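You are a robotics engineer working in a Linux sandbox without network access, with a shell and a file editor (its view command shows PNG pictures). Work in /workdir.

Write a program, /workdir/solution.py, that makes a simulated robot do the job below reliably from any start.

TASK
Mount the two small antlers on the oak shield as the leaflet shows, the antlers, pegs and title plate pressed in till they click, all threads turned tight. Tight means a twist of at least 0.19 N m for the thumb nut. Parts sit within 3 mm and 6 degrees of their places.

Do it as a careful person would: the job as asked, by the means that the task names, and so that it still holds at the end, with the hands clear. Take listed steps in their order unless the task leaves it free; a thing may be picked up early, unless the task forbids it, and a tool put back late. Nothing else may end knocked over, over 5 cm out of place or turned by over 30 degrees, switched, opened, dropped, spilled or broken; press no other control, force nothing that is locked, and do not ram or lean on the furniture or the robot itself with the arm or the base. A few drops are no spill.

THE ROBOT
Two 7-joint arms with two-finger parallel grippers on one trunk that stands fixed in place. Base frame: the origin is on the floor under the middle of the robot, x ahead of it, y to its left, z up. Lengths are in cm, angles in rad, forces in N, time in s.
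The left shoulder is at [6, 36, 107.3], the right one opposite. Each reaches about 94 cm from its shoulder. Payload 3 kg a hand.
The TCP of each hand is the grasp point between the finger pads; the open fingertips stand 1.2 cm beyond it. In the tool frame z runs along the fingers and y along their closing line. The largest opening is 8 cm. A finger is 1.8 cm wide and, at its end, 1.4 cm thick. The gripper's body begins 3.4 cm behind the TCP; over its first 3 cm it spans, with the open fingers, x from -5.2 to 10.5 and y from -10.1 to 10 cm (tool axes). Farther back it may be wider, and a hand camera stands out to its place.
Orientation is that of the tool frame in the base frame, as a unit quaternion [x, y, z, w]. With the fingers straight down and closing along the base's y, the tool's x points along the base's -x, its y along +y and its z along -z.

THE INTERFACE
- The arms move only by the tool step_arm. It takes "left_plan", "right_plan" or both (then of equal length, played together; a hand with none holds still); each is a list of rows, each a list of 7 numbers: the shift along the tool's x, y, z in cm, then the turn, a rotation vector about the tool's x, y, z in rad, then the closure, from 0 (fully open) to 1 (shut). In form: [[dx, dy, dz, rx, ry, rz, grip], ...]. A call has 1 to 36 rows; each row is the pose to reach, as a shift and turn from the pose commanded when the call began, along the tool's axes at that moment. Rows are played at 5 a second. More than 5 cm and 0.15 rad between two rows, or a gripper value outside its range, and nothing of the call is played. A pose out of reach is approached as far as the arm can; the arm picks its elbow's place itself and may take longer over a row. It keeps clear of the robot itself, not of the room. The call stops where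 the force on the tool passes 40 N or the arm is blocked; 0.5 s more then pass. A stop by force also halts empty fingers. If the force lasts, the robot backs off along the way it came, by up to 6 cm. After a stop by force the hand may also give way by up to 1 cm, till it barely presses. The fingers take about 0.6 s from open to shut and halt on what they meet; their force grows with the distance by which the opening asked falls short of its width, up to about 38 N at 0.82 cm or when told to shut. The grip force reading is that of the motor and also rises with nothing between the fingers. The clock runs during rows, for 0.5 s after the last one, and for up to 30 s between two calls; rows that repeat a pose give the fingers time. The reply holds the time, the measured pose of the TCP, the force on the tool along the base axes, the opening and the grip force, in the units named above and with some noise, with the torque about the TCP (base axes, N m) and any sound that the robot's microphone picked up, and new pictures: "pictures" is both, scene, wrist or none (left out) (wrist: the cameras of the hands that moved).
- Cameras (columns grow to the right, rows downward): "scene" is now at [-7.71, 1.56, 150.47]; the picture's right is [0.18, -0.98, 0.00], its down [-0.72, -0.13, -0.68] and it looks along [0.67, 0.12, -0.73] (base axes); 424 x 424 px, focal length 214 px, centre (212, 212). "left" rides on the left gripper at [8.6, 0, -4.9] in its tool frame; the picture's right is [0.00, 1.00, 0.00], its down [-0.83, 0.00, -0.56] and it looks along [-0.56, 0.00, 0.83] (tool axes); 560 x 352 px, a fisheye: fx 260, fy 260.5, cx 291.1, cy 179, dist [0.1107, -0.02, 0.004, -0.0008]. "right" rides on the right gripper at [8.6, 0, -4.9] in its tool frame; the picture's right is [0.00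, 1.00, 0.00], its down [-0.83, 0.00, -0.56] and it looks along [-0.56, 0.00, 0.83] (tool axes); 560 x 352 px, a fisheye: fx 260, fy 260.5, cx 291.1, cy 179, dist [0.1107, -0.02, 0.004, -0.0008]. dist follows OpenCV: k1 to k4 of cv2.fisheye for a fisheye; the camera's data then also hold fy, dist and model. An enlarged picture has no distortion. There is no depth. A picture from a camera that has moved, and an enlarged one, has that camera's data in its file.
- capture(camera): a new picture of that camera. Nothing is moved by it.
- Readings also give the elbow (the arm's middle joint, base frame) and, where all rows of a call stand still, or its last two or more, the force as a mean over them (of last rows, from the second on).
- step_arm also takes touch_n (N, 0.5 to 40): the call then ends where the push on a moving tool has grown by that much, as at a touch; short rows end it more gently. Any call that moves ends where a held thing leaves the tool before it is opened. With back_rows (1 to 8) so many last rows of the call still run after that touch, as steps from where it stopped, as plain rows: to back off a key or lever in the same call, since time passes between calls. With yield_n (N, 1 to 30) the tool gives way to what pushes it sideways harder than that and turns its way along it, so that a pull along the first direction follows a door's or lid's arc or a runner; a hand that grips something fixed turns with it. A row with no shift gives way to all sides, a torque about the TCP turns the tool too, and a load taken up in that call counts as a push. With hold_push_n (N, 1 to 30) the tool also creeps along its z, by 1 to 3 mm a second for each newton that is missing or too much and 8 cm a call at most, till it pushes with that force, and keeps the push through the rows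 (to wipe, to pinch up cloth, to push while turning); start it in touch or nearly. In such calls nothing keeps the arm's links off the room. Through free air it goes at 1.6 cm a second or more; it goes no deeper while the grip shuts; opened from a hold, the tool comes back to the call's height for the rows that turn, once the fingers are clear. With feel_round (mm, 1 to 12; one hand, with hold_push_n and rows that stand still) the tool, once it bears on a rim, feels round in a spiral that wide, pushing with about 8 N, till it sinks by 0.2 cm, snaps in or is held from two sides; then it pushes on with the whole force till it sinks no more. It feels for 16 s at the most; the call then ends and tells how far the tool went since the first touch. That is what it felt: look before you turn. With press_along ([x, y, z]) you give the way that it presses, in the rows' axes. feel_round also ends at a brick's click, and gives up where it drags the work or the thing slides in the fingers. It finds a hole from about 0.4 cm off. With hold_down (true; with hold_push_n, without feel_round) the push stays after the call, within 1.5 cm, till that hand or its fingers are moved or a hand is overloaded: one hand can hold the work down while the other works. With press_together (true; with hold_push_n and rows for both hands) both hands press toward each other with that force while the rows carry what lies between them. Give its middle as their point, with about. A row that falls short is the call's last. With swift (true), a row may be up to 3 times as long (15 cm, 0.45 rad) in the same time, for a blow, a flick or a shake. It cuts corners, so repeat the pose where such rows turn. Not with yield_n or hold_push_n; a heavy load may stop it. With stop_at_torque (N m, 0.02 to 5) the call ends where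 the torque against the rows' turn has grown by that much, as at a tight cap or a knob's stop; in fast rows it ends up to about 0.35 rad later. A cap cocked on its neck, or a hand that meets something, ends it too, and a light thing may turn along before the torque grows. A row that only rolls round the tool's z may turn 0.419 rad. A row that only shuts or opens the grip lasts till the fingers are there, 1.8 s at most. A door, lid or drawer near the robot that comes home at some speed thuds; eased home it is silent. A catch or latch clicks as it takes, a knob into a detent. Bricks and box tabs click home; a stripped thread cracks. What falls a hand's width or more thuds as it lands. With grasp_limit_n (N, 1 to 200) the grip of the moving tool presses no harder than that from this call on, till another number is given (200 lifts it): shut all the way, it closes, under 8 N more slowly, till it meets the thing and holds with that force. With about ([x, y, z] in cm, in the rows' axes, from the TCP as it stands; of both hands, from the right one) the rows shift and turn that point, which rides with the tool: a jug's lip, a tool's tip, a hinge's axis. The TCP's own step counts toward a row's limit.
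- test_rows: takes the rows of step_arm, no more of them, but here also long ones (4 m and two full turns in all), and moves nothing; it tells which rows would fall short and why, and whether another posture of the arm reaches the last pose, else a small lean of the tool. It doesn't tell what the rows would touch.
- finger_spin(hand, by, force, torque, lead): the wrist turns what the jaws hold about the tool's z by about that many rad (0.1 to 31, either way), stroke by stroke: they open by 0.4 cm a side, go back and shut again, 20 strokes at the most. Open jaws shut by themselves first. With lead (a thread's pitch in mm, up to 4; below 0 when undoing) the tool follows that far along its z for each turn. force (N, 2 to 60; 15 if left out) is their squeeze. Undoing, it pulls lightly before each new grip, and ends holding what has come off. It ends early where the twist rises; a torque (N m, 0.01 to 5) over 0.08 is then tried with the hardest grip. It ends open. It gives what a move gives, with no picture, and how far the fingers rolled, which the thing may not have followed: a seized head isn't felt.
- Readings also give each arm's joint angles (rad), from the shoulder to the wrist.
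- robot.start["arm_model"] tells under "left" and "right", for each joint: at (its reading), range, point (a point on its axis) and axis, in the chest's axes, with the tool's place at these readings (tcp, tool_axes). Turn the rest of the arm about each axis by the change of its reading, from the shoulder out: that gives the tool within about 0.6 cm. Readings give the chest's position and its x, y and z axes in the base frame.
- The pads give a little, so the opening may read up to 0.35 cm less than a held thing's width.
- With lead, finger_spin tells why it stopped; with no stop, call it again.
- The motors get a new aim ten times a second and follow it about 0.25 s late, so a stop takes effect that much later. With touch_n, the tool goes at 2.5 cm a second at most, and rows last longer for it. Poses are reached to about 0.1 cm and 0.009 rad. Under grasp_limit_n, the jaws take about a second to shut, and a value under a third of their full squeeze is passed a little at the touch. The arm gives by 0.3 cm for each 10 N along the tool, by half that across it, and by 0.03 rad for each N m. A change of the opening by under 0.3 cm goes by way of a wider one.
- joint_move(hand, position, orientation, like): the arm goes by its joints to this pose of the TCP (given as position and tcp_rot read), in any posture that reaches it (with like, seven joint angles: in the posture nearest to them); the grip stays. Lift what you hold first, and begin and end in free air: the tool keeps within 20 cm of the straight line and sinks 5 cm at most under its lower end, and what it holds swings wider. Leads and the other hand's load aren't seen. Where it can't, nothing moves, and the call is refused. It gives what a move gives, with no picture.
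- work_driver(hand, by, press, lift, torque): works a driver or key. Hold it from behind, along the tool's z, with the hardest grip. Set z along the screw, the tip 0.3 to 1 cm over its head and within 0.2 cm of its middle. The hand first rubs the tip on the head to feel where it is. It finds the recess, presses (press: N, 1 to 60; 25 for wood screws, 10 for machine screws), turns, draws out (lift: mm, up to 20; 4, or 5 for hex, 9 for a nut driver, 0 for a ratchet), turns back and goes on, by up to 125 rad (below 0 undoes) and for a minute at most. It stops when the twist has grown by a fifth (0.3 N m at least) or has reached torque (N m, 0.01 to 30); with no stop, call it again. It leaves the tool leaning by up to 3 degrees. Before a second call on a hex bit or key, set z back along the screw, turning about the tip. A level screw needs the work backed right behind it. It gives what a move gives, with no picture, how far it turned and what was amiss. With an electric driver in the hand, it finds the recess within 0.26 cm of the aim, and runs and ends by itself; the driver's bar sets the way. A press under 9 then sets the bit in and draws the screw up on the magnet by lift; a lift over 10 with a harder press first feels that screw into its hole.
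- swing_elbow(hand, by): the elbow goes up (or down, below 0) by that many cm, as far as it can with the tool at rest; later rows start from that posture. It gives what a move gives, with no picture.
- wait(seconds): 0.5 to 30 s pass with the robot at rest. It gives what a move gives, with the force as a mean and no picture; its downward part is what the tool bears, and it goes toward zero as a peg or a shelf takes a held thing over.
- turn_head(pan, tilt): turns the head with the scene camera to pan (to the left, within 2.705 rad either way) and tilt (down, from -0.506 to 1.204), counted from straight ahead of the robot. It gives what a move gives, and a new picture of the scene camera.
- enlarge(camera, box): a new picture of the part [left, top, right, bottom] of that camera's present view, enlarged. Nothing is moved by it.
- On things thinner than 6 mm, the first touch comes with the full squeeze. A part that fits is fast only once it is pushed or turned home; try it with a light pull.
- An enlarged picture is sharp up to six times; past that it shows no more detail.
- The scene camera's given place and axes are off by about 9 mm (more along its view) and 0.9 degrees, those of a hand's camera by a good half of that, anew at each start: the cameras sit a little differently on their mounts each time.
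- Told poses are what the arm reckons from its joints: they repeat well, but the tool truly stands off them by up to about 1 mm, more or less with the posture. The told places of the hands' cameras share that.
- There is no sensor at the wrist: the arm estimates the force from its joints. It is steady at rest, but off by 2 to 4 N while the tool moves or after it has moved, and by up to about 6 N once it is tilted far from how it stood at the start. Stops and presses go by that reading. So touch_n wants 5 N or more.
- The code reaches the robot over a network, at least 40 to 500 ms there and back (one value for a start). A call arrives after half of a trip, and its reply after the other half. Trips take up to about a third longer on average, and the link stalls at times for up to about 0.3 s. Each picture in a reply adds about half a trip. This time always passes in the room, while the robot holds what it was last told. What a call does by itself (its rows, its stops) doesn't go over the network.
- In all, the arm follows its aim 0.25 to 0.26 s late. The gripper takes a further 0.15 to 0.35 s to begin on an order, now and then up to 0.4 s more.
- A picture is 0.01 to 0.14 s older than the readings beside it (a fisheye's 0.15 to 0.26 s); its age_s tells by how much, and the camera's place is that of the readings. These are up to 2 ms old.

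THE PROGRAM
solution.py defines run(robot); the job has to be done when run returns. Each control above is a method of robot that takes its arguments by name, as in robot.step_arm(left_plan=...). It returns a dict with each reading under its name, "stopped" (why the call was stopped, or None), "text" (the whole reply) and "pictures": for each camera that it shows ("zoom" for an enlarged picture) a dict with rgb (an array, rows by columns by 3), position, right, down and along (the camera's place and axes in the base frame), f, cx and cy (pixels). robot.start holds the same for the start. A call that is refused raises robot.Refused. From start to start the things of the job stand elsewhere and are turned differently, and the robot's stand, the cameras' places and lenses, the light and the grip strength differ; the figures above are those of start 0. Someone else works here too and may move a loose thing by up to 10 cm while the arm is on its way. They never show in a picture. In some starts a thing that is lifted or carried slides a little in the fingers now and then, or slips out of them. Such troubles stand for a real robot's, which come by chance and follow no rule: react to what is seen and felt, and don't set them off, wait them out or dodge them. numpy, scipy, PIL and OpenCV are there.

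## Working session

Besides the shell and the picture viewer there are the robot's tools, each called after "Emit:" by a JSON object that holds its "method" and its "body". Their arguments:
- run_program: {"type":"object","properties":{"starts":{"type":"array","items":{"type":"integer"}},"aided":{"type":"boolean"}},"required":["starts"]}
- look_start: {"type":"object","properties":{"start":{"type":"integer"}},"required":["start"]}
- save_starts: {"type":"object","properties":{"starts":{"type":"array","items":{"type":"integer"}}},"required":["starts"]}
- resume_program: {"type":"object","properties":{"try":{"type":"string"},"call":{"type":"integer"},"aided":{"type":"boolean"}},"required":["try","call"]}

Start 0 reads:
time: 0.0
left_position: [52.35, 31.22, 104.32]
left_tcp_rot: [-0.001, 1.0, 0.0, 0.0]
left_contact_force: [0.0, 0.0, 0.0]
left_ft_torque: [0.0, 0.0, 0.0]
left_width: 8.0
left_gripper_force: 0.1
left_joint angles: [0.017, -0.211, 0.082, 2.382, 0.021, 0.969, 0.089]
left_elbow: [7.41, 35.29, 139.9]
right_position: [48.26, -5.04, 99.9]
right_tcp_rot: [0.002, 1.0, 0.0, 0.0]
right_contact_force: [0.0, 0.0, 0.0]
right_ft_torque: [0.0, 0.0, 0.0]
right_width: 8.0
right_gripper_force: 0.0
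right_joint angles: [0.545, 0.016, 0.087, 2.248, -0.002, 0.878, 0.637]
right_elbow: [13.11, -30.9, 138.8]
chest position: [0.01, -0.0, 107.31]
chest axes: [[1.0, 0.0, 0.0], [0.0, 1.0, 0.0], [0.0, 0.0, 1.0]]
head pan, tilt: [0.178, 0.822]
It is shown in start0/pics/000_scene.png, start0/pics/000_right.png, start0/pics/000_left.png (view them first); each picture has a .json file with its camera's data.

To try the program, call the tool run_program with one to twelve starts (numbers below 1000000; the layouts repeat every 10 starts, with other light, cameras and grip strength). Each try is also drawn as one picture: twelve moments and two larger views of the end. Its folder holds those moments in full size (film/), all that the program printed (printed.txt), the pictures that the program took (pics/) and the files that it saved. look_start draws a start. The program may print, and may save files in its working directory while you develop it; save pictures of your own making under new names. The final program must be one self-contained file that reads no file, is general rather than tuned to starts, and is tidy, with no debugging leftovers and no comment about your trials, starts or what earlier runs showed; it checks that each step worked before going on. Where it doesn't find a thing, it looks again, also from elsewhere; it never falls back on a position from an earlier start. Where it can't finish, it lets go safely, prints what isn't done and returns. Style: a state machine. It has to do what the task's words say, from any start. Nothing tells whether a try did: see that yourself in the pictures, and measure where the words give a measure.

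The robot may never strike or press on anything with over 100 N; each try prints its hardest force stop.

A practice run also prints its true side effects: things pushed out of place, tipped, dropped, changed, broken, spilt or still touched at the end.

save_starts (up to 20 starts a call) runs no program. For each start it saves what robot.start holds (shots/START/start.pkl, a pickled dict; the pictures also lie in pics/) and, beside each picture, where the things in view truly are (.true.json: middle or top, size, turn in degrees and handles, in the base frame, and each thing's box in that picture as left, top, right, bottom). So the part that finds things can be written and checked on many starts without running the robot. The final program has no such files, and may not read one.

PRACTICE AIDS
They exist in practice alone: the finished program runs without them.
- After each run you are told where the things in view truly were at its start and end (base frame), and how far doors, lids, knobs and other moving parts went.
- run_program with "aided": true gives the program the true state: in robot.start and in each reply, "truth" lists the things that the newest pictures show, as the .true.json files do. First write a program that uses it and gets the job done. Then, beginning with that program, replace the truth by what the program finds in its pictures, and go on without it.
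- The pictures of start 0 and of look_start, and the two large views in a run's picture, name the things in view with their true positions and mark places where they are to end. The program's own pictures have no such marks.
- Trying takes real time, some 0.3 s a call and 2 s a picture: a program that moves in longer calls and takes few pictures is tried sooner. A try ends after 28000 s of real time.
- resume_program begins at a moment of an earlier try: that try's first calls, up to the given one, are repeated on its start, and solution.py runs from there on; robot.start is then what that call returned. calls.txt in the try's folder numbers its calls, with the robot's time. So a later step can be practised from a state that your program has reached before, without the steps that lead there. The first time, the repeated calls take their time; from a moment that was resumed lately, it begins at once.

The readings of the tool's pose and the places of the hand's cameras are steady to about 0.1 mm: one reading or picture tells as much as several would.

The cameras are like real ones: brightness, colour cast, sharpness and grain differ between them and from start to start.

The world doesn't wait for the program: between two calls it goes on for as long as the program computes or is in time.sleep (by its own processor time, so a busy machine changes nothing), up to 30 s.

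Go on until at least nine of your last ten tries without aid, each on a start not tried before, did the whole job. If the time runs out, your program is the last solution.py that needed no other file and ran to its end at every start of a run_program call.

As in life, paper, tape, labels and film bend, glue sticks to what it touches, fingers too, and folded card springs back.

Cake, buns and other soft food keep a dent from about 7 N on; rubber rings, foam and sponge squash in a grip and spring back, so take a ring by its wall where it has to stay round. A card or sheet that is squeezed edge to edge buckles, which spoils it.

```bash
cd /workdir; ls -laR . | head -50; cat start0/pics/*.json; nproc; free -g; python3 -c "import cv2, scipy, numpy; print(cv2.__version__, scipy.__version__, numpy.__version__)"
```

```text
.:
total 16
drwxr-xr-x  4 agent agent 4096 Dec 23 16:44 .
drwxr-xr-x 22 root  root  4096 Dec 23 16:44 ..
drwxr-xr-x  2 agent agent 4096 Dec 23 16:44 pics
drwxr-xr-x  3 agent agent 4096 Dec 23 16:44 start0

./pics:
total 8
drwxr-xr-x 2 agent agent 4096 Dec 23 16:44 .
drwxr-xr-x 4 agent agent 4096 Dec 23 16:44 ..

./start0:
total 12
drwxr-xr-x 3 agent agent 4096 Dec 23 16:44 .
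drwxr-xr-x 4 agent agent 4096 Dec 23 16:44 ..
drwxr-xr-x 2 agent agent 4096 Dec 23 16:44 pics

./start0/pics:
total 712
drwxr-xr-x 2 agent agent   4096 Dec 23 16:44 .
drwxr-xr-x 3 agent agent   4096 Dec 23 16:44 ..
-rw-r--r-- 1 agent agent    265 Jan  1  1970 000_left.json
-rw-r--r-- 1 agent agent 234849 Jan  1  1970 000_left.png
-rw-r--r-- 1 agent agent    268 Jan  1  1970 000_right.json
-rw-r--r-- 1 agent agent 250272 Jan  1  1970 000_right.png
-rw-r--r-- 1 agent agent    194 Jan  1  1970 000_scene.json
-rw-r--r-- 1 agent agent 214127 Jan  1  1970 000_scene.png
{"position": [43.78, 31.27, 109.05], "right": [-0.0022, 1.0, 0.0004], "down": [0.826, 0.0016, 0.5637], "along": [0.5637, 0.0016, -0.826], "f": 260.0, "cx": 291.1, "cy": 179.0, "fy": 260.5, "dist": [0.1107, -0.02, 0.004, -0.0008], "model": "fisheye", "age_s": 0.246}{"position": [39.76, -5.04, 104.78], "right": [0.0034, 1.0, 0.0018], "down": [0.8264, -0.0038, 0.5631], "along": [0.5631, -0.0005, -0.8264], "f": 260.0, "cx": 291.1, "cy": 179.0, "fy": 260.5, "dist": [0.1107, -0.02, 0.004, -0.0008], "model": "fisheye", "age_s": 0.213}{"position": [-7.71, 1.56, 150.47], "right": [0.1773, -0.9842, 0.0], "down": [-0.7206, -0.1299, -0.681], "along": [0.6702, 0.1208, -0.7322], "f": 214.1, "cx": 212.0, "cy": 212.0, "age_s": 0.029}2
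               total        used        free      shared  buff/cache   available
Mem:               3           0           3           0           0           3
Swap:              0           0           0
4.12.0 1.16.1 2.3.5
```

View /workdir/start0/pics/000_scene.png

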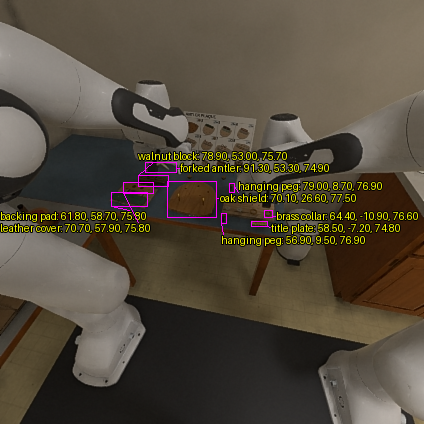

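View /workdir/start0/pics/000_right.png

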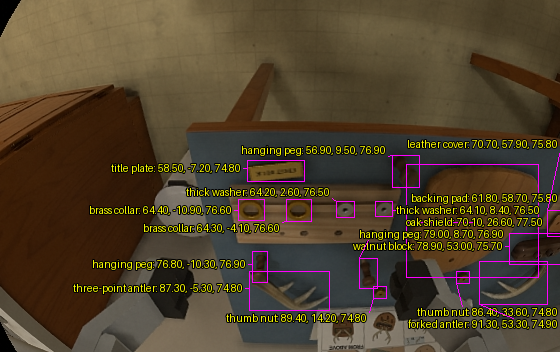

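View /workdir/start0/pics/000_left.png

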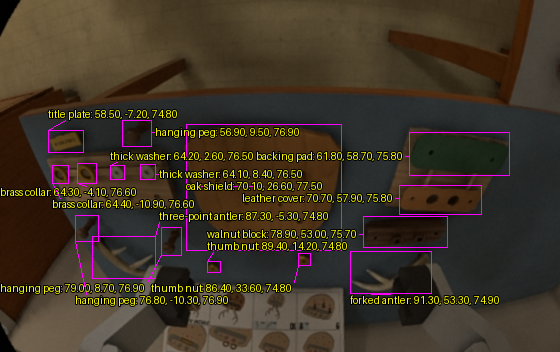

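Emit:
{"method": "save_starts", "body": {"starts": [0,1,2,3,4,5,6,7,8,9]}}

```text
shots/0: start.pkl, pics/000_scene.true.json, pics/000_right.true.json, pics/000_left.true.json
shots/1: start.pkl, pics/000_scene.true.json, pics/000_right.true.json, pics/000_left.true.json
shots/2: start.pkl, pics/000_scene.true.json, pics/000_right.true.json, pics/000_left.true.json
shots/3: start.pkl, pics/000_scene.true.json, pics/000_right.true.json, pics/000_left.true.json
shots/4: start.pkl, pics/000_scene.true.json, pics/000_right.true.json, pics/000_left.true.json
shots/5: start.pkl, pics/000_scene.true.json, pics/000_right.true.json, pics/000_left.true.json
shots/6: start.pkl, pics/000_scene.true.json, pics/000_right.true.json, pics/000_left.true.json
shots/7: start.pkl, pics/000_scene.true.json, pics/000_right.true.json, pics/000_left.true.json
shots/8: start.pkl, pics/000_scene.true.json, pics/000_right.true.json, pics/000_left.true.json
shots/9: start.pkl, pics/000_scene.true.json, pics/000_right.true.json, pics/000_left.true.json
```

Emit:
{"method": "look_start", "body": {"start": 1}}

```text
time: 0.0
left_position: [50.15, 28.35, 103.36]
left_tcp_rot: [0.0, 1.0, 0.0, 0.0]
left_contact_force: [0.0, 0.0, 0.0]
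left_ft_torque: [0.0, 0.0, 0.0]
left_width: 8.01
left_gripper_force: 0.0
left_joint angles: [0.073, -0.253, 0.096, 2.452, 0.03, 0.942, 0.148]
left_elbow: [6.0, 35.18, 139.9]
right_position: [49.12, -18.2, 99.27]
right_tcp_rot: [0.0, 1.0, 0.001, 0.0]
right_contact_force: [0.0, 0.0, 0.0]
right_ft_torque: [0.0, 0.0, 0.0]
right_width: 8.01
right_gripper_force: 0.1
right_joint angles: [0.284, -0.136, 0.106, 2.445, 0.021, 0.833, 0.377]
right_elbow: [9.41, -34.12, 139.7]
chest position: [-0.0, -0.0, 107.31]
chest axes: [[1.0, 0.0, 0.0], [0.0, 1.0, 0.0], [0.0, 0.0, 1.0]]
head pan, tilt: [0.075, 0.59]
pictures: runs/002_start1/pics/000_scene.png, runs/002_start1/pics/000_right.png, runs/002_start1/pics/000_left.png
```

```bash
cd /workdir; ls -R shots/0 runs; for c in scene left right; do cat shots/0/pics/000_$c.true.json; echo; done; python3 -c "
import pickle
d=pickle.load(open('shots/0/start.pkl','rb'))
for k,v in d.items():
    if k=='pictures':
        for c,p in v.items(): print(c,{a:(b if a!='rgb' else b.shape) for a,b in p.items()})
    else: print(k,':',v)
"
```

```text
runs:
002_start1

runs/002_start1:
pics

runs/002_start1/pics:
000_left.json
000_left.png
000_right.json
000_right.png
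000_scene.json
000_scene.png

shots/0:
pics
start.pkl

shots/0/pics:
000_left.json
000_left.png
000_left.true.json
000_right.json
000_right.png
000_right.true.json
000_scene.json
000_scene.png
000_scene.true.json
{"time_s": 0.0, "things": [{"name": "oak shield", "centre": [70.1, 26.6, 77.5], "size": [23.0, 25.0, 7.0], "yaw": 88.0, "tilt": 0, "foot_top_z": [74.0, 81.0], "box": [167, 181, 216, 217]}, {"name": "backing pad", "centre": [61.8, 58.7, 75.8], "size": [18.6, 6.0, 0.5], "yaw": -95.0, "tilt": 0, "foot_top_z": [75.6, 76.1], "box": [111, 192, 147, 206]}, {"name": "walnut block", "centre": [78.9, 53.0, 75.7], "size": [16.2, 5.0, 3.5], "yaw": -88.0, "tilt": 0, "foot_top_z": [74.0, 77.5], "box": [138, 175, 168, 186]}, {"name": "leather cover", "centre": [70.7, 57.9, 75.8], "size": [16.2, 5.0, 0.4], "yaw": -95.0, "tilt": 0, "foot_top_z": [75.6, 76.0], "box": [123, 182, 153, 193]}, {"name": "thick washer", "centre": [64.1, 8.4, 76.5], "size": [2.5, 2.5, 0.4], "yaw": -179.0, "tilt": 0, "foot_top_z": [76.3, 76.7]}, {"name": "thick washer", "centre": [64.2, 2.6, 76.5], "size": [2.5, 2.5, 0.4], "yaw": -179.0, "tilt": 0, "foot_top_z": [76.3, 76.7]}, {"name": "brass collar", "centre": [64.3, -4.1, 76.6], "size": [3.5, 3.5, 0.6], "yaw": -179.0, "tilt": 0, "foot_top_z": [76.3, 76.9]}, {"name": "brass collar", "centre": [64.4, -10.9, 76.6], "size": [3.5, 3.5, 0.6], "yaw": -179.0, "tilt": 0, "foot_top_z": [76.3, 76.9], "box": [264, 210, 272, 217]}, {"name": "thumb nut", "centre": [86.4, 33.6, 74.8], "size": [2.5, 2.4, 1.6], "yaw": 99.0, "tilt": 0, "foot_top_z": [74.0, 75.6]}, {"name": "thumb nut", "centre": [89.4, 14.2, 74.8], "size": [2.5, 2.4, 1.6], "yaw": -11.0, "tilt": 0, "foot_top_z": [74.0, 75.6]}, {"name": "forked antler", "centre": [91.3, 53.3, 74.9], "size": [9.5, 15.4, 10.6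], "yaw": -172.0, "tilt": 47, "foot_top_z": [64.7, 85.1], "box": [145, 162, 176, 172]}, {"name": "three-point antler", "centre": [87.3, -5.3, 74.8], "size": [9.5, 15.3, 10.6], "yaw": -8.0, "tilt": 47, "foot_top_z": [64.7, 85.0]}, {"name": "title plate", "centre": [58.5, -7.2, 74.8], "size": [7.2, 2.4, 1.7], "yaw": -83.0, "tilt": 0, "foot_top_z": [74.0, 75.7], "box": [251, 221, 267, 226]}, {"name": "hanging peg", "centre": [79.0, 8.7, 76.9], "size": [2.4, 2.4, 5.8], "yaw": -63.0, "tilt": 0, "foot_top_z": [74.0, 79.8], "box": [229, 183, 234, 192]}, {"name": "hanging peg", "centre": [56.9, 9.5, 76.9], "size": [2.4, 2.4, 5.8], "yaw": -14.0, "tilt": 0, "foot_top_z": [74.0, 79.8], "box": [221, 213, 226, 223]}, {"name": "hanging peg", "centre": [76.8, -10.3, 76.9], "size": [2.4, 2.4, 5.8], "yaw": -6.0, "tilt": 0, "foot_top_z": [74.0, 79.8]}]}
{"time_s": 0.0, "things": [{"name": "oak shield", "centre": [70.1, 26.6, 77.5], "size": [23.0, 25.0, 7.0], "yaw": 88.0, "tilt": 0, "foot_top_z": [74.0, 81.0], "box": [186, 124, 341, 250]}, {"name": "backing pad", "centre": [61.8, 58.7, 75.8], "size": [18.6, 6.0, 0.5], "yaw": -95.0, "tilt": 0, "foot_top_z": [75.6, 76.1], "box": [409, 132, 509, 175]}, {"name": "walnut block", "centre": [78.9, 53.0, 75.7], "size": [16.2, 5.0, 3.5], "yaw": -88.0, "tilt": 0, "foot_top_z": [74.0, 77.5], "box": [363, 216, 447, 247]}, {"name": "leather cover", "centre": [70.7, 57.9, 75.8], "size": [16.2, 5.0, 0.4], "yaw": -95.0, "tilt": 0, "foot_top_z": [75.6, 76.0], "box": [399, 185, 481, 214]}, {"name": "thick washer", "centre": [64.1, 8.4, 76.5], "size": [2.5, 2.5, 0.4], "yaw": -179.0, "tilt": 0, "foot_top_z": [76.3, 76.7], "box": [140, 164, 155, 179]}, {"name": "thick washer", "centre": [64.2, 2.6, 76.5], "size": [2.5, 2.5, 0.4], "yaw": -179.0, "tilt": 0, "foot_top_z":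 [76.3, 76.7], "box": [110, 165, 124, 179]}, {"name": "brass collar", "centre": [64.3, -4.1, 76.6], "size": [3.5, 3.5, 0.6], "yaw": -179.0, "tilt": 0, "foot_top_z": [76.3, 76.9], "box": [77, 163, 96, 183]}, {"name": "brass collar", "centre": [64.4, -10.9, 76.6], "size": [3.5, 3.5, 0.6], "yaw": -179.0, "tilt": 0, "foot_top_z": [76.3, 76.9], "box": [52, 165, 68, 183]}, {"name": "thumb nut", "centre": [86.4, 33.6, 74.8], "size": [2.5, 2.4, 1.6], "yaw": 99.0, "tilt": 0, "foot_top_z": [74.0, 75.6], "box": [298, 253, 310, 265]}, {"name": "thumb nut", "centre": [89.4, 14.2, 74.8], "size": [2.5, 2.4, 1.6], "yaw": -11.0, "tilt": 0, "foot_top_z": [74.0, 75.6], "box": [207, 261, 220, 272]}, {"name": "forked antler", "centre": [91.3, 53.3, 74.9], "size": [9.5, 15.4, 10.6], "yaw": -172.0, "tilt": 47, "foot_top_z": [64.7, 85.1], "box": [350, 251, 431, 293]}, {"name": "three-point antler", "centre": [87.3, -5.3, 74.8], "size": [9.5, 15.3, 10.6], "yaw": -8.0, "tilt": 47, "foot_top_z": [64.7, 85.0], "box": [92, 236, 155, 278]}, {"name": "title plate", "centre": [58.5, -7.2, 74.8], "size": [7.2, 2.4, 1.7], "yaw": -83.0, "tilt": 0, "foot_top_z": [74.0, 75.7], "box": [48, 130, 83, 152]}, {"name": "hanging peg", "centre": [79.0, 8.7, 76.9], "size": [2.4, 2.4, 5.8], "yaw": -63.0, "tilt": 0, "foot_top_z": [74.0, 79.8], "box": [161, 227, 181, 255]}, {"name": "hanging peg", "centre": [56.9, 9.5, 76.9], "size": [2.4, 2.4, 5.8], "yaw": -14.0, "tilt": 0, "foot_top_z": [74.0, 79.8], "box": [122, 120, 151, 146]}, {"name": "hanging peg", "centre": [76.8, -10.3, 76.9], "size": [2.4, 2.4, 5.8], "yaw": -6.0, "tilt": 0, "foot_top_z": [74.0, 79.8], "box": [75, 215, 98, 241]}]}
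{"time_s": 0.0, "things": [{"name": "oak shield", "centre": [70.1, 26.6, 77.5], "size": [23.0, 25.0, 7.0], "yaw": 88.0, "tilt": 0, "foot_top_z": [74.0, 81.0], "box": [406, 164, 538, 277]}, {"name": "backing pad", "centre": [61.8, 58.7, 75.8], "size": [18.6, 6.0, 0.5], "yaw": -95.0, "tilt": 0, "foot_top_z": [75.6, 76.1], "box": [567, 176, 617, 206]}, {"name": "walnut block", "centre": [78.9, 53.0, 75.7], "size": [16.2, 5.0, 3.5], "yaw": -88.0, "tilt": 0, "foot_top_z": [74.0, 77.5], "box": [509, 233, 566, 264]}, {"name": "leather cover", "centre": [70.7, 57.9, 75.8], "size": [16.2, 5.0, 0.4], "yaw": -95.0, "tilt": 0, "foot_top_z": [75.6, 76.0], "box": [547, 210, 592, 236]}, {"name": "thick washer", "centre": [64.1, 8.4, 76.5], "size": [2.5, 2.5, 0.4], "yaw": -179.0, "tilt": 0, "foot_top_z": [76.3, 76.7], "box": [375, 201, 392, 216]}, {"name": "thick washer", "centre": [64.2, 2.6, 76.5], "size": [2.5, 2.5, 0.4], "yaw": -179.0, "tilt": 0, "foot_top_z": [76.3, 76.7], "box": [336, 201, 354, 217]}, {"name": "brass collar", "centre": [64.3, -4.1, 76.6], "size": [3.5, 3.5, 0.6], "yaw": -179.0, "tilt": 0, "foot_top_z": [76.3, 76.9], "box": [286, 199, 311, 221]}, {"name": "brass collar", "centre": [64.4, -10.9, 76.6], "size": [3.5, 3.5, 0.6], "yaw": -179.0, "tilt": 0, "foot_top_z": [76.3, 76.9], "box": [238, 199, 264, 220]}, {"name": "thumb nut", "centre": [86.4, 33.6, 74.8], "size": [2.5, 2.4, 1.6], "yaw": 99.0, "tilt": 0, "foot_top_z": [74.0, 75.6], "box": [456, 271, 469, 283]}, {"name": "thumb nut", "centre": [89.4, 14.2, 74.8], "size": [2.5, 2.4, 1.6], "yaw": -11.0, "tilt": 0, "foot_top_z": [74.0, 75.6], "box": [373, 286, 386, 298]}, {"name": "forked antler", "centre": [91.3, 53.3, 74.9], "size": [9.5, 15.4, 10.6], "yaw": -172.0, "tilt": 47, "foot_top_z": [64.7, 85.1], "box": [479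, 261, 547, 304]}, {"name": "three-point antler", "centre": [87.3, -5.3, 74.8], "size": [9.5, 15.3, 10.6], "yaw": -8.0, "tilt": 47, "foot_top_z": [64.7, 85.0], "box": [249, 271, 329, 310]}, {"name": "title plate", "centre": [58.5, -7.2, 74.8], "size": [7.2, 2.4, 1.7], "yaw": -83.0, "tilt": 0, "foot_top_z": [74.0, 75.7], "box": [247, 160, 304, 181]}, {"name": "hanging peg", "centre": [79.0, 8.7, 76.9], "size": [2.4, 2.4, 5.8], "yaw": -63.0, "tilt": 0, "foot_top_z": [74.0, 79.8], "box": [359, 258, 377, 288]}, {"name": "hanging peg", "centre": [56.9, 9.5, 76.9], "size": [2.4, 2.4, 5.8], "yaw": -14.0, "tilt": 0, "foot_top_z": [74.0, 79.8], "box": [392, 155, 419, 187]}, {"name": "hanging peg", "centre": [76.8, -10.3, 76.9], "size": [2.4, 2.4, 5.8], "yaw": -6.0, "tilt": 0, "foot_top_z": [74.0, 79.8], "box": [252, 251, 267, 282]}]}
stopped : None
text : time: 0.0
left_position: [52.35, 31.22, 104.32]
left_tcp_rot: [-0.001, 1.0, 0.0, 0.0]
left_contact_force: [0.0, 0.0, 0.0]
left_ft_torque: [0.0, 0.0, 0.0]
left_width: 8.0
left_gripper_force: 0.1
left_joint angles: [0.017, -0.211, 0.082, 2.382, 0.021, 0.969, 0.089]
left_elbow: [7.41, 35.29, 139.9]
right_position: [48.26, -5.04, 99.9]
right_tcp_rot: [0.002, 1.0, 0.0, 0.0]
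right_contact_force: [0.0, 0.0, 0.0]
right_ft_torque: [0.0, 0.0, 0.0]
right_width: 8.0
right_gripper_force: 0.0
right_joint angles: [0.545, 0.016, 0.087, 2.248, -0.002, 0.878, 0.637]
right_elbow: [13.11, -30.9, 138.8]
chest position: [0.01, -0.0, 107.31]
chest axes: [[1.0, 0.0, 0.0], [0.0, 1.0, 0.0], [0.0, 0.0, 1.0]]
head pan, tilt: [0.178, 0.822]
time : 0.0
left_position : [52.35, 31.22, 104.32]
left_tcp_rot : [-0.001, 1.0, 0.0, 0.0]
left_contact_force : [0.0, 0.0, 0.0]
left_ft_torque : [0.0, 0.0, 0.0]
left_width : 8.0
left_gripper_force : 0.1
left_joint angles : [0.017, -0.211, 0.082, 2.382, 0.021, 0.969, 0.089]
left_elbow : [7.41, 35.29, 139.9]
right_position : [48.26, -5.04, 99.9]
right_tcp_rot : [0.002, 1.0, 0.0, 0.0]
right_contact_force : [0.0, 0.0, 0.0]
right_ft_torque : [0.0, 0.0, 0.0]
right_width : 8.0
right_gripper_force : 0.0
right_joint angles : [0.545, 0.016, 0.087, 2.248, -0.002, 0.878, 0.637]
right_elbow : [13.11, -30.9, 138.8]
chest position : [0.01, -0.0, 107.31]
chest axes : [[1.0, 0.0, 0.0], [0.0, 1.0, 0.0], [0.0, 0.0, 1.0]]
head pan, tilt : [0.178, 0.822]
scene {'position': array([ -7.71,   1.56, 150.47]), 'right': array([ 0.1773, -0.9842,  0.    ]), 'down': array([-0.7206, -0.1299, -0.681 ]), 'along': array([ 0.6702,  0.1208, -0.7322]), 'f': 214.1, 'cx': 212.0, 'cy': 212.0, 'age_s': 0.029, 'rgb': (424, 424, 3)}
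right {'position': array([ 39.76,  -5.04, 104.78]), 'right': array([0.0034, 1.    , 0.0018]), 'down': array([ 0.8264, -0.0038,  0.5631]), 'along': array([ 5.631e-01, -5.000e-04, -8.264e-01]), 'f': 260.0, 'cx': 291.1, 'cy': 179.0, 'fy': 260.5, 'dist': array([ 0.1107, -0.02  ,  0.004 , -0.0008]), 'model': 'fisheye', 'age_s': 0.213, 'rgb': (352, 560, 3)}
left {'position': array([ 43.78,  31.27, 109.05]), 'right': array([-2.2e-03,  1.0e+00,  4.0e-04]), 'down': array([0.826 , 0.0016, 0.5637]), 'along': array([ 0.5637,  0.0016, -0.826 ]), 'f': 260.0, 'cx': 291.1, 'cy': 179.0, 'fy': 260.5, 'dist': array([ 0.1107, -0.02  ,  0.004 , -0.0008]), 'model': 'fisheye', 'age_s': 0.246, 'rgb': (352, 560, 3)}
arm_model : {'left': {'at': [0.01815, -0.21136, 0.08186, 2.38255, 0.02164, 0.96918, 0.08831], 'range': [[-2.86234, 2.86234], [-1.72788, 1.72788], [-2.86234, 2.86234], [0.10472, 3.03687], [-2.86234, 2.86234], [-0.57596, 3.12414], [-3.64774, 2.07694]], 'point': [[6.0, 36.0, 0.0], [6.0, 36.0, 0.0], [-0.63, 36.12, 30.9], [7.4, 35.3, 32.62], [43.58, 31.99, 17.71], [43.58, 31.99, 17.71], [52.36, 31.23, 7.02]], 'axis': [[0.0, 0.0, -1.0], [0.0181, 0.9998, 0.0], [0.2098, -0.0038, -0.9777], [0.098, 0.995, 0.0172], [-0.8217, 0.0712, 0.5654], [0.0858, 0.9963, -0.0007], [-0.0007, 0.0008, 1.0]], 'slides': [False, False, False, False, False, False, False], 'tcp': [52.36, 31.22, -2.98], 'tool_axes': [[-1.0, -0.0024, -0.0007], [-0.0024, 1.0, -0.0008], [0.0007, -0.0008, -1.0]]}, 'right': {'at': [0.54489, 0.01606, 0.08709, 2.24711, -0.00175, 0.87773, 0.63635], 'range': [[-2.86234, 2.86234], [-1.72788, 1.72788], [-2.86234, 2.86234], [0.10472, 3.03687], [-2.86234, 2.86234], [-0.57596, 3.12414], [-3.64774, 2.07694]], 'point': [[6.0, -36.0, 0.0], [6.0, -36.0, 0.0], [6.43, -35.74, 31.6], [13.09, -30.86, 31.46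], [41.17, -10.27, 13.3], [41.17, -10.27, 13.3], [48.27, -5.06, 2.61]], 'axis': [[0.0, 0.0, 1.0], [-0.5184, 0.8552, 0.0], [0.0137, 0.0083, 0.9999], [-0.5907, 0.8069, 0.0014], [0.6205, 0.4554, -0.6384], [-0.5916, 0.8062, 0.0001], [0.0005, 0.0005, -1.0]], 'slides': [False, False, False, False, False, False, False], 'tcp': [48.28, -5.06, -7.39], 'tool_axes': [[-1.0, 0.0033, -0.0005], [0.0033, 1.0, 0.0005], [0.0005, 0.0005, -1.0]]}}
```

View /workdir/runs/002_start1/pics/000_scene.png

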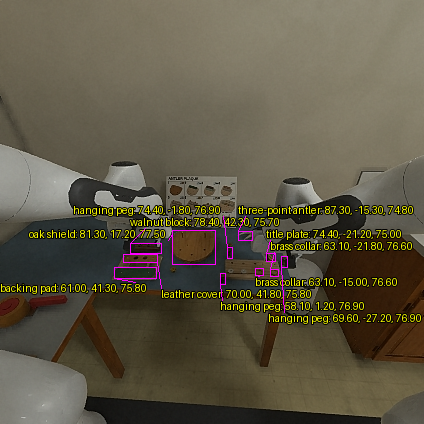

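```bash
cd /workdir; cat > tab.py <<'E'
import json,pickle,sys
for s in sys.argv[1:]:
    T={}
    for c in ['scene','left','right']:
        for t in json.load(open(f'shots/{s}/pics/000_{c}.true.json'))['things']:
            T[(t['name'],tuple(t['centre']))]=t
    d=pickle.load(open(f'shots/{s}/start.pkl','rb'))
    print('==',s,d['left_position'],d['right_position'],d['head pan, tilt'],d['chest position'])
    for k,t in T.items(): print('  ',t['name'],t['centre'],t['size'],t['yaw'],t['tilt'],t['foot_top_z'],{a:b for a,b in t.items() if a not in('name','centre','size','yaw','tilt','foot_top_z','box')})
E
python3 tab.py 1 2 3 4 5 6 7 8 9
cat > solution.py <<'E'
import numpy as np
def run(robot):
    r=robot.turn_head(pan=0.075,tilt=0.59)
    r=robot.enlarge(camera='scene',box=[160,165,245,250])
    print(r['text'])
    print({k:v for k,v in r['pictures']['zoom'].items() if k!='rgb'}, r['pictures']['zoom']['rgb'].shape)
    r=robot.enlarge(camera='scene',box=[100,170,320,320])
    print({k:v for k,v in r['pictures']['zoom'].items() if k!='rgb'}, r['pictures']['zoom']['rgb'].shape)
    r=robot.enlarge(camera='left',box=[200,100,400,300])
    print({k:v for k,v in r['pictures']['zoom'].items() if k!='rgb'}, r['pictures']['zoom']['rgb'].shape)
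    print(dir(robot))
E
```

```text
== 1 [50.15, 28.35, 103.36] [49.12, -18.2, 99.27] [0.075, 0.59] [-0.0, -0.0, 107.31]
   oak shield [81.3, 17.2, 77.5] [23.0, 25.0, 7.0] -87.0 0 [74.0, 81.0] {}
   backing pad [61.0, 41.3, 75.8] [18.6, 6.0, 0.5] -87.0 0 [75.6, 76.1] {}
   walnut block [78.4, 42.3, 75.7] [16.2, 5.0, 3.5] -86.0 0 [74.0, 77.5] {}
   leather cover [70.0, 41.8, 75.8] [16.2, 5.0, 0.4] -87.0 0 [75.6, 76.0] {}
   thick washer [63.1, -2.5, 76.5] [2.5, 2.5, 0.4] 180.0 0 [76.3, 76.7] {}
   thick washer [63.1, -8.3, 76.5] [2.5, 2.5, 0.4] 180.0 0 [76.3, 76.7] {}
   brass collar [63.1, -15.0, 76.6] [3.5, 3.5, 0.6] 180.0 0 [76.3, 76.9] {}
   brass collar [63.1, -21.8, 76.6] [3.5, 3.5, 0.6] 180.0 0 [76.3, 76.9] {}
   thumb nut [63.9, 24.2, 74.8] [2.5, 2.4, 1.6] 166.0 0 [74.0, 75.6] {}
   thumb nut [82.3, -2.2, 74.8] [2.5, 2.4, 1.6] 9.0 0 [74.0, 75.6] {}
   forked antler [91.3, 43.3, 74.9] [9.5, 15.4, 10.6] -172.0 47 [64.7, 85.1] {}
   three-point antler [87.3, -15.3, 74.8] [9.5, 15.3, 10.6] -8.0 47 [64.7, 85.0] {}
   title plate [74.4, -21.2, 75.0] [7.2, 2.4, 1.7] 26.0 4 [73.9, 76.2] {}
   hanging peg [58.1, 1.2, 76.9] [2.4, 2.4, 5.8] -157.0 0 [74.0, 79.8] {}
   hanging peg [69.6, -27.2, 76.9] [2.4, 2.4, 5.8] -122.0 0 [74.0, 79.8] {}
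   hanging peg [74.4, -1.8, 76.9] [2.4, 2.4, 5.8] 162.0 0 [74.0, 79.8] {}
== 2 [47.89, 26.62, 102.5] [50.94, -6.37, 101.5] [0.26, 0.833] [-0.01, -0.01, 107.3]
   oak shield [71.6, 24.2, 77.5] [23.0, 25.0, 7.0] -85.0 0 [74.0, 81.0] {}
   backing pad [62.4, 57.0, 75.8] [18.6, 6.0, 0.5] -94.0 0 [75.6, 76.1] {}
   walnut block [79.4, 61.0, 75.7] [16.2, 5.0, 3.5] 90.0 0 [74.0, 77.5] {}
   leather cover [71.4, 56.5, 75.8] [16.2, 5.0, 0.4] -94.0 0 [75.6, 76.0] {}
   thick washer [62.7, 5.4, 76.5] [2.5, 2.5, 0.4] -179.0 0 [76.3, 76.7] {}
   thick washer [62.7, -0.4, 76.5] [2.5, 2.5, 0.4] -179.0 0 [76.3, 76.7] {}
   brass collar [62.8, -7.1, 76.6] [3.5, 3.5, 0.6] -179.0 0 [76.3, 76.9] {}
   brass collar [62.9, -13.9, 76.6] [3.5, 3.5, 0.6] -179.0 0 [76.3, 76.9] {}
   thumb nut [54.8, 28.0, 74.8] [2.5, 2.4, 1.6] -35.0 0 [74.0, 75.6] {}
   thumb nut [56.3, 6.1, 74.8] [2.5, 2.4, 1.6] -26.0 0 [74.0, 75.6] {}
   forked antler [91.3, 53.3, 74.9] [9.5, 15.4, 10.6] -172.0 47 [64.7, 85.1] {}
   three-point antler [87.3, -5.3, 74.8] [9.5, 15.3, 10.6] -8.0 47 [64.7, 85.0] {}
   title plate [74.0, -12.3, 74.8] [7.2, 2.4, 1.7] 111.0 0 [74.0, 75.7] {}
   hanging peg [56.3, -2.8, 76.9] [2.4, 2.4, 5.8] -50.0 0 [74.0, 79.8] {}
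   hanging peg [90.2, 9.6, 76.9] [2.4, 2.4, 5.8] 150.0 0 [74.0, 79.8] {}
   hanging peg [74.7, 3.2, 76.9] [2.4, 2.4, 5.8] 133.0 0 [74.0, 79.8] {}
== 3 [47.09, 40.45, 102.12] [40.84, -4.28, 106.97] [0.26, 0.925] [0.01, -0.02, 107.3]
   oak shield [71.6, 29.3, 77.5] [23.0, 25.0, 7.0] -92.0 0 [74.0, 81.0] {}
   backing pad [60.1, 55.2, 75.8] [18.6, 6.0, 0.5] -81.0 0 [75.6, 76.1] {}
   walnut block [78.2, 61.0, 75.7] [16.2, 5.0, 3.5] 86.0 0 [74.0, 77.5] {}
   leather cover [69.0, 56.6, 75.8] [16.2, 5.0, 0.4] -81.0 0 [75.6, 76.0] {}
   thick washer [63.2, 7.9, 76.5] [2.5, 2.5, 0.4] 177.0 0 [76.3, 76.7] {}
   thick washer [63.0, 2.1, 76.5] [2.5, 2.5, 0.4] 177.0 0 [76.3, 76.7] {}
   brass collar [62.7, -4.6, 76.6] [3.5, 3.5, 0.6] 177.0 0 [76.3, 76.9] {}
   brass collar [62.3, -11.3, 76.6] [3.5, 3.5, 0.6] 177.0 0 [76.3, 76.9] {}
   thumb nut [75.9, -5.6, 74.8] [2.5, 2.4, 1.6] -81.0 0 [74.0, 75.6] {}
   thumb nut [56.0, -7.3, 74.8] [2.5, 2.4, 1.6] 151.0 0 [74.0, 75.6] {}
   forked antler [91.3, 53.3, 74.9] [9.5, 15.4, 10.6] -172.0 47 [64.7, 85.1] {}
   three-point antler [87.3, -5.3, 74.8] [9.5, 15.3, 10.6] -8.0 47 [64.7, 85.0] {}
   title plate [90.2, 13.7, 74.8] [7.2, 2.4, 1.7] -47.0 0 [74.0, 75.7] {}
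   hanging peg [62.9, 13.7, 76.9] [2.4, 2.4, 5.8] -108.0 0 [74.0, 79.8] {}
   hanging peg [55.4, 23.3, 76.9] [2.4, 2.4, 5.8] 119.0 0 [74.0, 79.8] {}
   hanging peg [76.4, 13.9, 76.9] [2.4, 2.4, 5.8] 106.0 0 [74.0, 79.8] {}
== 4 [51.87, 26.56, 102.39] [49.4, -21.04, 108.93] [0.208, 0.716] [0.01, 0.01, 107.31]
   oak shield [75.2, 22.8, 77.5] [23.0, 25.0, 7.0] 173.0 0 [74.0, 81.0] {}
   backing pad [58.6, 48.5, 75.8] [18.6, 6.0, 0.5] -90.0 0 [75.6, 76.1] {}
   walnut block [76.7, 48.4, 75.7] [16.2, 5.0, 3.5] -99.0 0 [74.0, 77.5] {}
   leather cover [67.6, 48.5, 75.8] [16.2, 5.0, 0.4] -90.0 0 [75.6, 76.0] {}
   thick washer [63.5, 3.3, 76.5] [2.5, 2.5, 0.4] 179.0 0 [76.3, 76.7] {}
   thick washer [63.4, -2.5, 76.5] [2.5, 2.5, 0.4] 179.0 0 [76.3, 76.7] {}
   brass collar [63.2, -9.2, 76.6] [3.5, 3.5, 0.6] 179.0 0 [76.3, 76.9] {}
   brass collar [63.1, -16.0, 76.6] [3.5, 3.5, 0.6] 179.0 0 [76.3, 76.9] {}
   thumb nut [93.3, 24.7, 74.8] [2.5, 2.4, 1.6] -96.0 0 [74.0, 75.6] {}
   thumb nut [76.3, -11.5, 74.8] [2.5, 2.4, 1.6] -134.0 0 [74.0, 75.6] {}
   forked antler [91.3, 48.3, 74.9] [9.5, 15.4, 10.6] -172.0 47 [64.7, 85.1] {}
   three-point antler [87.3, -10.3, 74.8] [9.5, 15.3, 10.6] -8.0 47 [64.7, 85.0] {}
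   title plate [68.9, -14.6, 75.6] [7.2, 2.4, 1.7] -91.0 0 [74.8, 76.5] {}
   hanging peg [92.8, 12.1, 76.9] [2.4, 2.4, 5.8] -25.0 0 [74.0, 79.8] {}
   hanging peg [55.4, -4.8, 76.9] [2.4, 2.4, 5.8] 154.0 0 [74.0, 79.8] {}
   hanging peg [61.4, -22.8, 76.9] [2.4, 2.4, 5.8] -119.0 0 [74.0, 79.8] {}
== 5 [50.33, 25.95, 98.97] [54.78, -16.85, 101.6] [0.173, 0.735] [-0.0, -0.0, 107.31]
   oak shield [74.5, 17.2, 77.5] [23.0, 25.0, 7.0] -90.0 0 [74.0, 81.0] {}
   backing pad [61.1, 41.1, 75.8] [18.6, 6.0, 0.5] -89.0 0 [75.6, 76.1] {}
   walnut block [79.4, 44.5, 75.7] [16.2, 5.0, 3.5] -92.0 0 [74.0, 77.5] {}
   leather cover [70.1, 41.3, 75.8] [16.2, 5.0, 0.4] -89.0 0 [75.6, 76.0] {}
   thick washer [61.5, -1.2, 76.5] [2.5, 2.5, 0.4] -176.0 0 [76.3, 76.7] {}
   thick washer [61.9, -7.0, 76.5] [2.5, 2.5, 0.4] -176.0 0 [76.3, 76.7] {}
   brass collar [62.4, -13.7, 76.6] [3.5, 3.5, 0.6] -176.0 0 [76.3, 76.9] {}
   brass collar [62.9, -20.5, 76.6] [3.5, 3.5, 0.6] -176.0 0 [76.3, 76.9] {}
   thumb nut [55.2, -23.7, 74.8] [2.5, 2.4, 1.6] 144.0 0 [74.0, 75.6] {}
   thumb nut [74.8, -10.3, 74.8] [2.5, 2.4, 1.6] 87.0 0 [74.0, 75.6] {}
   forked antler [91.3, 43.3, 74.9] [9.5, 15.4, 10.6] -172.0 47 [64.7, 85.1] {}
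   three-point antler [87.3, -15.3, 74.8] [9.5, 15.3, 10.6] -8.0 47 [64.7, 85.0] {}
   title plate [64.3, -27.1, 74.8] [7.2, 2.4, 1.7] 175.0 0 [74.0, 75.7] {}
   hanging peg [57.2, 22.2, 76.9] [2.4, 2.4, 5.8] -20.0 0 [74.0, 79.8] {}
   hanging peg [78.1, 0.3, 76.9] [2.4, 2.4, 5.8] 86.0 0 [74.0, 79.8] {}
   hanging peg [82.5, -1.0, 76.9] [2.4, 2.4, 5.8] -85.0 0 [74.0, 79.8] {}
== 6 [56.16, 27.43, 99.44] [51.01, -16.04, 105.76] [0.208, 0.792] [-0.01, -0.01, 107.29]
   oak shield [73.2, 21.3, 77.5] [23.0, 25.0, 7.0] -90.0 0 [74.0, 81.0] {}
   backing pad [59.6, 48.5, 75.8] [18.6, 6.0, 0.5] -90.0 0 [75.6, 76.1] {}
   walnut block [77.0, 51.2, 75.7] [16.2, 5.0, 3.5] -93.0 0 [74.0, 77.5] {}
   leather cover [68.6, 48.6, 75.8] [16.2, 5.0, 0.4] -90.0 0 [75.6, 76.0] {}
   thick washer [63.1, 2.5, 76.5] [2.5, 2.5, 0.4] 180.0 0 [76.3, 76.7] {}
   thick washer [63.1, -3.3, 76.5] [2.5, 2.5, 0.4] 180.0 0 [76.3, 76.7] {}
   brass collar [63.1, -10.0, 76.6] [3.5, 3.5, 0.6] 180.0 0 [76.3, 76.9] {}
   brass collar [63.1, -16.8, 76.6] [3.5, 3.5, 0.6] 180.0 0 [76.3, 76.9] {}
   thumb nut [90.8, 25.2, 74.8] [2.5, 2.4, 1.6] 147.0 0 [74.0, 75.6] {}
   thumb nut [76.3, 2.6, 74.8] [2.5, 2.4, 1.6] -160.0 0 [74.0, 75.6] {}
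   forked antler [91.3, 48.3, 74.9] [9.5, 15.4, 10.6] -172.0 47 [64.7, 85.1] {}
   three-point antler [87.3, -10.3, 74.8] [9.5, 15.3, 10.6] -8.0 47 [64.7, 85.0] {}
   title plate [68.9, -15.3, 75.6] [7.2, 2.4, 1.7] -90.0 0 [74.8, 76.5] {}
   hanging peg [56.8, -12.9, 76.9] [2.4, 2.4, 5.8] -85.0 0 [74.0, 79.8] {}
   hanging peg [57.6, -20.9, 76.9] [2.4, 2.4, 5.8] 7.0 0 [74.0, 79.8] {}
   hanging peg [76.3, -13.4, 76.9] [2.4, 2.4, 5.8] -139.0 0 [74.0, 79.8] {}
== 7 [47.87, 20.63, 102.92] [55.18, -15.37, 106.21] [0.145, 0.782] [-0.0, -0.0, 107.3]
   oak shield [69.8, 19.1, 77.5] [23.0, 25.0, 7.0] -87.0 0 [74.0, 81.0] {}
   backing pad [59.7, 44.1, 75.8] [18.6, 6.0, 0.5] -87.0 0 [75.6, 76.1] {}
   walnut block [77.5, 42.3, 75.7] [16.2, 5.0, 3.5] -92.0 0 [74.0, 77.5] {}
   leather cover [68.7, 44.6, 75.8] [16.2, 5.0, 0.4] -87.0 0 [75.6, 76.0] {}
   thick washer [63.1, -2.5, 76.5] [2.5, 2.5, 0.4] 180.0 0 [76.3, 76.7] {}
   thick washer [63.1, -8.3, 76.5] [2.5, 2.5, 0.4] 180.0 0 [76.3, 76.7] {}
   brass collar [63.1, -15.0, 76.6] [3.5, 3.5, 0.6] 180.0 0 [76.3, 76.9] {}
   brass collar [63.1, -21.8, 76.6] [3.5, 3.5, 0.6] 180.0 0 [76.3, 76.9] {}
   thumb nut [87.8, 9.6, 74.8] [2.5, 2.4, 1.6] -72.0 0 [74.0, 75.6] {}
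   thumb nut [78.0, 1.1, 74.8] [2.5, 2.4, 1.6] -161.0 0 [74.0, 75.6] {}
   forked antler [91.3, 43.3, 74.9] [9.5, 15.4, 10.6] -172.0 47 [64.7, 85.1] {}
   three-point antler [87.3, -15.3, 74.8] [9.5, 15.3, 10.6] -8.0 47 [64.7, 85.0] {}
   title plate [75.8, -24.1, 74.8] [7.2, 2.4, 1.7] 103.0 0 [74.0, 75.7] {}
   hanging peg [57.5, -23.2, 76.9] [2.4, 2.4, 5.8] 19.0 0 [74.0, 79.8] {}
   hanging peg [86.2, -1.8, 76.9] [2.4, 2.4, 5.8] -68.0 0 [74.0, 79.8] {}
   hanging peg [62.9, -26.6, 76.9] [2.4, 2.4, 5.8] 103.0 0 [74.0, 79.8] {}
== 8 [53.39, 25.09, 100.31] [63.63, -28.85, 100.62] [0.215, 0.873] [0.01, 0.01, 107.29]
   oak shield [77.3, 18.0, 77.5] [23.0, 25.0, 7.0] -94.0 0 [74.0, 81.0] {}
   backing pad [58.4, 46.9, 75.8] [18.6, 6.0, 0.5] -91.0 0 [75.6, 76.1] {}
   walnut block [77.0, 42.3, 75.7] [16.2, 5.0, 3.5] -86.0 0 [74.0, 77.5] {}
   leather cover [67.4, 46.7, 75.8] [16.2, 5.0, 0.4] -91.0 0 [75.6, 76.0] {}
   thick washer [63.1, -2.5, 76.5] [2.5, 2.5, 0.4] -180.0 0 [76.3, 76.7] {}
   thick washer [63.1, -8.3, 76.5] [2.5, 2.5, 0.4] -180.0 0 [76.3, 76.7] {}
   brass collar [63.1, -15.0, 76.6] [3.5, 3.5, 0.6] -180.0 0 [76.3, 76.9] {}
   brass collar [63.1, -21.8, 76.6] [3.5, 3.5, 0.6] -180.0 0 [76.3, 76.9] {}
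   thumb nut [57.3, -9.1, 74.8] [2.5, 2.4, 1.6] 109.0 0 [74.0, 75.6] {}
   thumb nut [74.8, -25.0, 74.8] [2.5, 2.4, 1.6] -145.0 0 [74.0, 75.6] {}
   forked antler [91.3, 43.3, 74.9] [9.5, 15.4, 10.6] -172.0 47 [64.7, 85.1] {}
   three-point antler [87.3, -15.3, 74.8] [9.5, 15.3, 10.6] -8.0 47 [64.7, 85.0] {}
   title plate [75.0, -7.3, 74.8] [7.2, 2.4, 1.7] 98.0 0 [74.0, 75.7] {}
   hanging peg [58.3, 3.8, 76.9] [2.4, 2.4, 5.8] 95.0 0 [74.0, 79.8] {}
   hanging peg [56.7, -25.3, 76.9] [2.4, 2.4, 5.8] -63.0 0 [74.0, 79.8] {}
   hanging peg [85.3, 0.3, 76.9] [2.4, 2.4, 5.8] -96.0 0 [74.0, 79.8] {}
== 9 [58.16, 28.49, 100.12] [55.87, -10.33, 101.31] [0.236, 0.792] [0.02, 0.01, 107.3]
   oak shield [79.9, 21.0, 77.5] [23.0, 25.0, 7.0] 85.0 0 [74.0, 81.0] {}
   backing pad [60.3, 51.9, 75.8] [18.6, 6.0, 0.5] -86.0 0 [75.6, 76.1] {}
   walnut block [77.9, 48.6, 75.7] [16.2, 5.0, 3.5] -95.0 0 [74.0, 77.5] {}
   leather cover [69.3, 52.6, 75.8] [16.2, 5.0, 0.4] -86.0 0 [75.6, 76.0] {}
   thick washer [63.1, 2.5, 76.5] [2.5, 2.5, 0.4] 180.0 0 [76.3, 76.7] {}
   thick washer [63.1, -3.3, 76.5] [2.5, 2.5, 0.4] 180.0 0 [76.3, 76.7] {}
   brass collar [63.1, -10.0, 76.6] [3.5, 3.5, 0.6] 180.0 0 [76.3, 76.9] {}
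   brass collar [63.1, -16.8, 76.6] [3.5, 3.5, 0.6] 180.0 0 [76.3, 76.9] {}
   thumb nut [61.3, 20.6, 74.8] [2.5, 2.4, 1.6] -47.0 0 [74.0, 75.6] {}
   thumb nut [74.9, -20.7, 74.8] [2.5, 2.4, 1.6] 110.0 0 [74.0, 75.6] {}
   forked antler [91.3, 48.3, 74.9] [9.5, 15.4, 10.6] -172.0 47 [64.7, 85.1] {}
   three-point antler [87.3, -10.3, 74.8] [9.5, 15.3, 10.6] -8.0 47 [64.7, 85.0] {}
   title plate [56.5, -2.3, 74.8] [7.2, 2.4, 1.7] 58.0 0 [74.0, 75.7] {}
   hanging peg [75.7, -12.7, 76.9] [2.4, 2.4, 5.8] -30.0 0 [74.0, 79.8] {}
   hanging peg [56.3, 26.4, 76.9] [2.4, 2.4, 5.8] -69.0 0 [74.0, 79.8] {}
   hanging peg [57.8, 13.3, 76.9] [2.4, 2.4, 5.8] -48.0 0 [74.0, 79.8] {}
```

Emit:
{"method": "run_program", "body": {"starts": [1], "aided": true}}

```text
start 1: the program ran to its end; ended at 1 s after 4 calls; force stops 0; side effects: none; picture: runs/003_start1/film.png
truly, at the start (base frame, cm): oak shield middle [81.3, 17.2, 77.5], turned -87.0 degrees; backing pad middle [61.0, 41.3, 75.8], turned -87.0 degrees; walnut block middle [78.4, 42.3, 75.7], turned -86.0 degrees; leather cover middle [70.0, 41.8, 75.8], turned -87.0 degrees; thick washer middle [63.1, -2.5, 76.5], turned 180.0 degrees; thick washer middle [63.1, -8.3, 76.5], turned 180.0 degrees; brass collar middle [63.1, -15.0, 76.6], turned 180.0 degrees; brass collar middle [63.1, -21.8, 76.6], turned 180.0 degrees; thumb nut middle [63.9, 24.2, 74.8], turned 166.0 degrees; thumb nut middle [82.3, -2.2, 74.8], turned 9.0 degrees; forked antler middle [91.3, 43.3, 74.9], turned -172.0 degrees; three-point antler middle [87.3, -15.3, 74.8], turned -8.0 degrees; title plate middle [74.4, -21.2, 75.0], turned 26.0 degrees; hanging peg middle [58.1, 1.2, 76.9], turned -157.0 degrees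; hanging peg middle [69.6, -27.2, 76.9], turned -122.0 degrees; hanging peg middle [74.4, -1.8, 76.9], turned 162.0 degrees
truly, at the end (base frame, cm): oak shield middle [81.3, 17.2, 77.5], turned -87.0 degrees; backing pad middle [61.0, 41.3, 75.8], turned -87.0 degrees; walnut block middle [78.4, 42.3, 75.7], turned -86.0 degrees; leather cover middle [70.0, 41.8, 75.8], turned -87.0 degrees; thick washer middle [63.1, -2.5, 76.5], turned 180.0 degrees; thick washer middle [63.1, -8.3, 76.5], turned 180.0 degrees; brass collar middle [63.1, -15.0, 76.6], turned 180.0 degrees; brass collar middle [63.1, -21.8, 76.6], turned 180.0 degrees; thumb nut middle [63.9, 24.2, 74.8], turned 166.0 degrees; thumb nut middle [82.3, -2.2, 74.8], turned 9.0 degrees; forked antler middle [91.3, 43.3, 74.9], turned -172.0 degrees; three-point antler middle [87.3, -15.3, 74.8], turned -8.0 degrees; title plate middle [74.4, -21.2, 75.0], turned 26.0 degrees; hanging peg middle [58.1, 1.2, 76.9], turned -157.0 degrees; hanging peg middle [69.6, -27.2, 76.9], turned -122.0 degrees; hanging peg middle [74.4, -1.8, 76.9], turned 162.0 degrees
4.99 times; it has an f, cx and cy of its own
{'position': array([ -6.49,   0.74, 152.67]), 'right': array([ 0.0745, -0.9972,  0.    ]), 'down': array([-0.5546, -0.0414, -0.8311]), 'along': array([ 0.8288,  0.0619, -0.5562]), 'f': 1082.2, 'cx': 259.4, 'cy': 234.4, 'age_s': 0.026} (424, 424, 3)
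{'position': array([ -6.49,   0.74, 152.67]), 'right': array([ 0.0745, -0.9972,  0.    ]), 'down': array([-0.5546, -0.0414, -0.8311]), 'along': array([ 0.8288,  0.0619, -0.5562]), 'f': 418.1, 'cx': 215.9, 'cy': 148.4, 'age_s': 0.039} (424, 424, 3)
{'position': array([ 41.56,  28.27, 108.12]), 'right': array([-9.e-04,  1.e+00,  7.e-04]), 'down': array([8.264e-01, 3.000e-04, 5.630e-01]), 'along': array([ 0.563 ,  0.001 , -0.8264]), 'f': 666.0, 'cx': 253.1, 'cy': 217.2, 'age_s': 0.211} (560, 560, 3)
['Refused', '__class__', '__delattr__', '__dict__', '__dir__', '__doc__', '__eq__', '__firstlineno__', '__format__', '__ge__', '__getattr__', '__getattribute__', '__getstate__', '__gt__', '__hash__', '__init__', '__init_subclass__', '__le__', '__lt__', '__module__', '__ne__', '__new__', '__reduce__', '__reduce_ex__', '__repr__', '__setattr__', '__sizeof__', '__static_attributes__', '__str__', '__subclasshook__', '__weakref__', '_answer', '_n', 'start']
```

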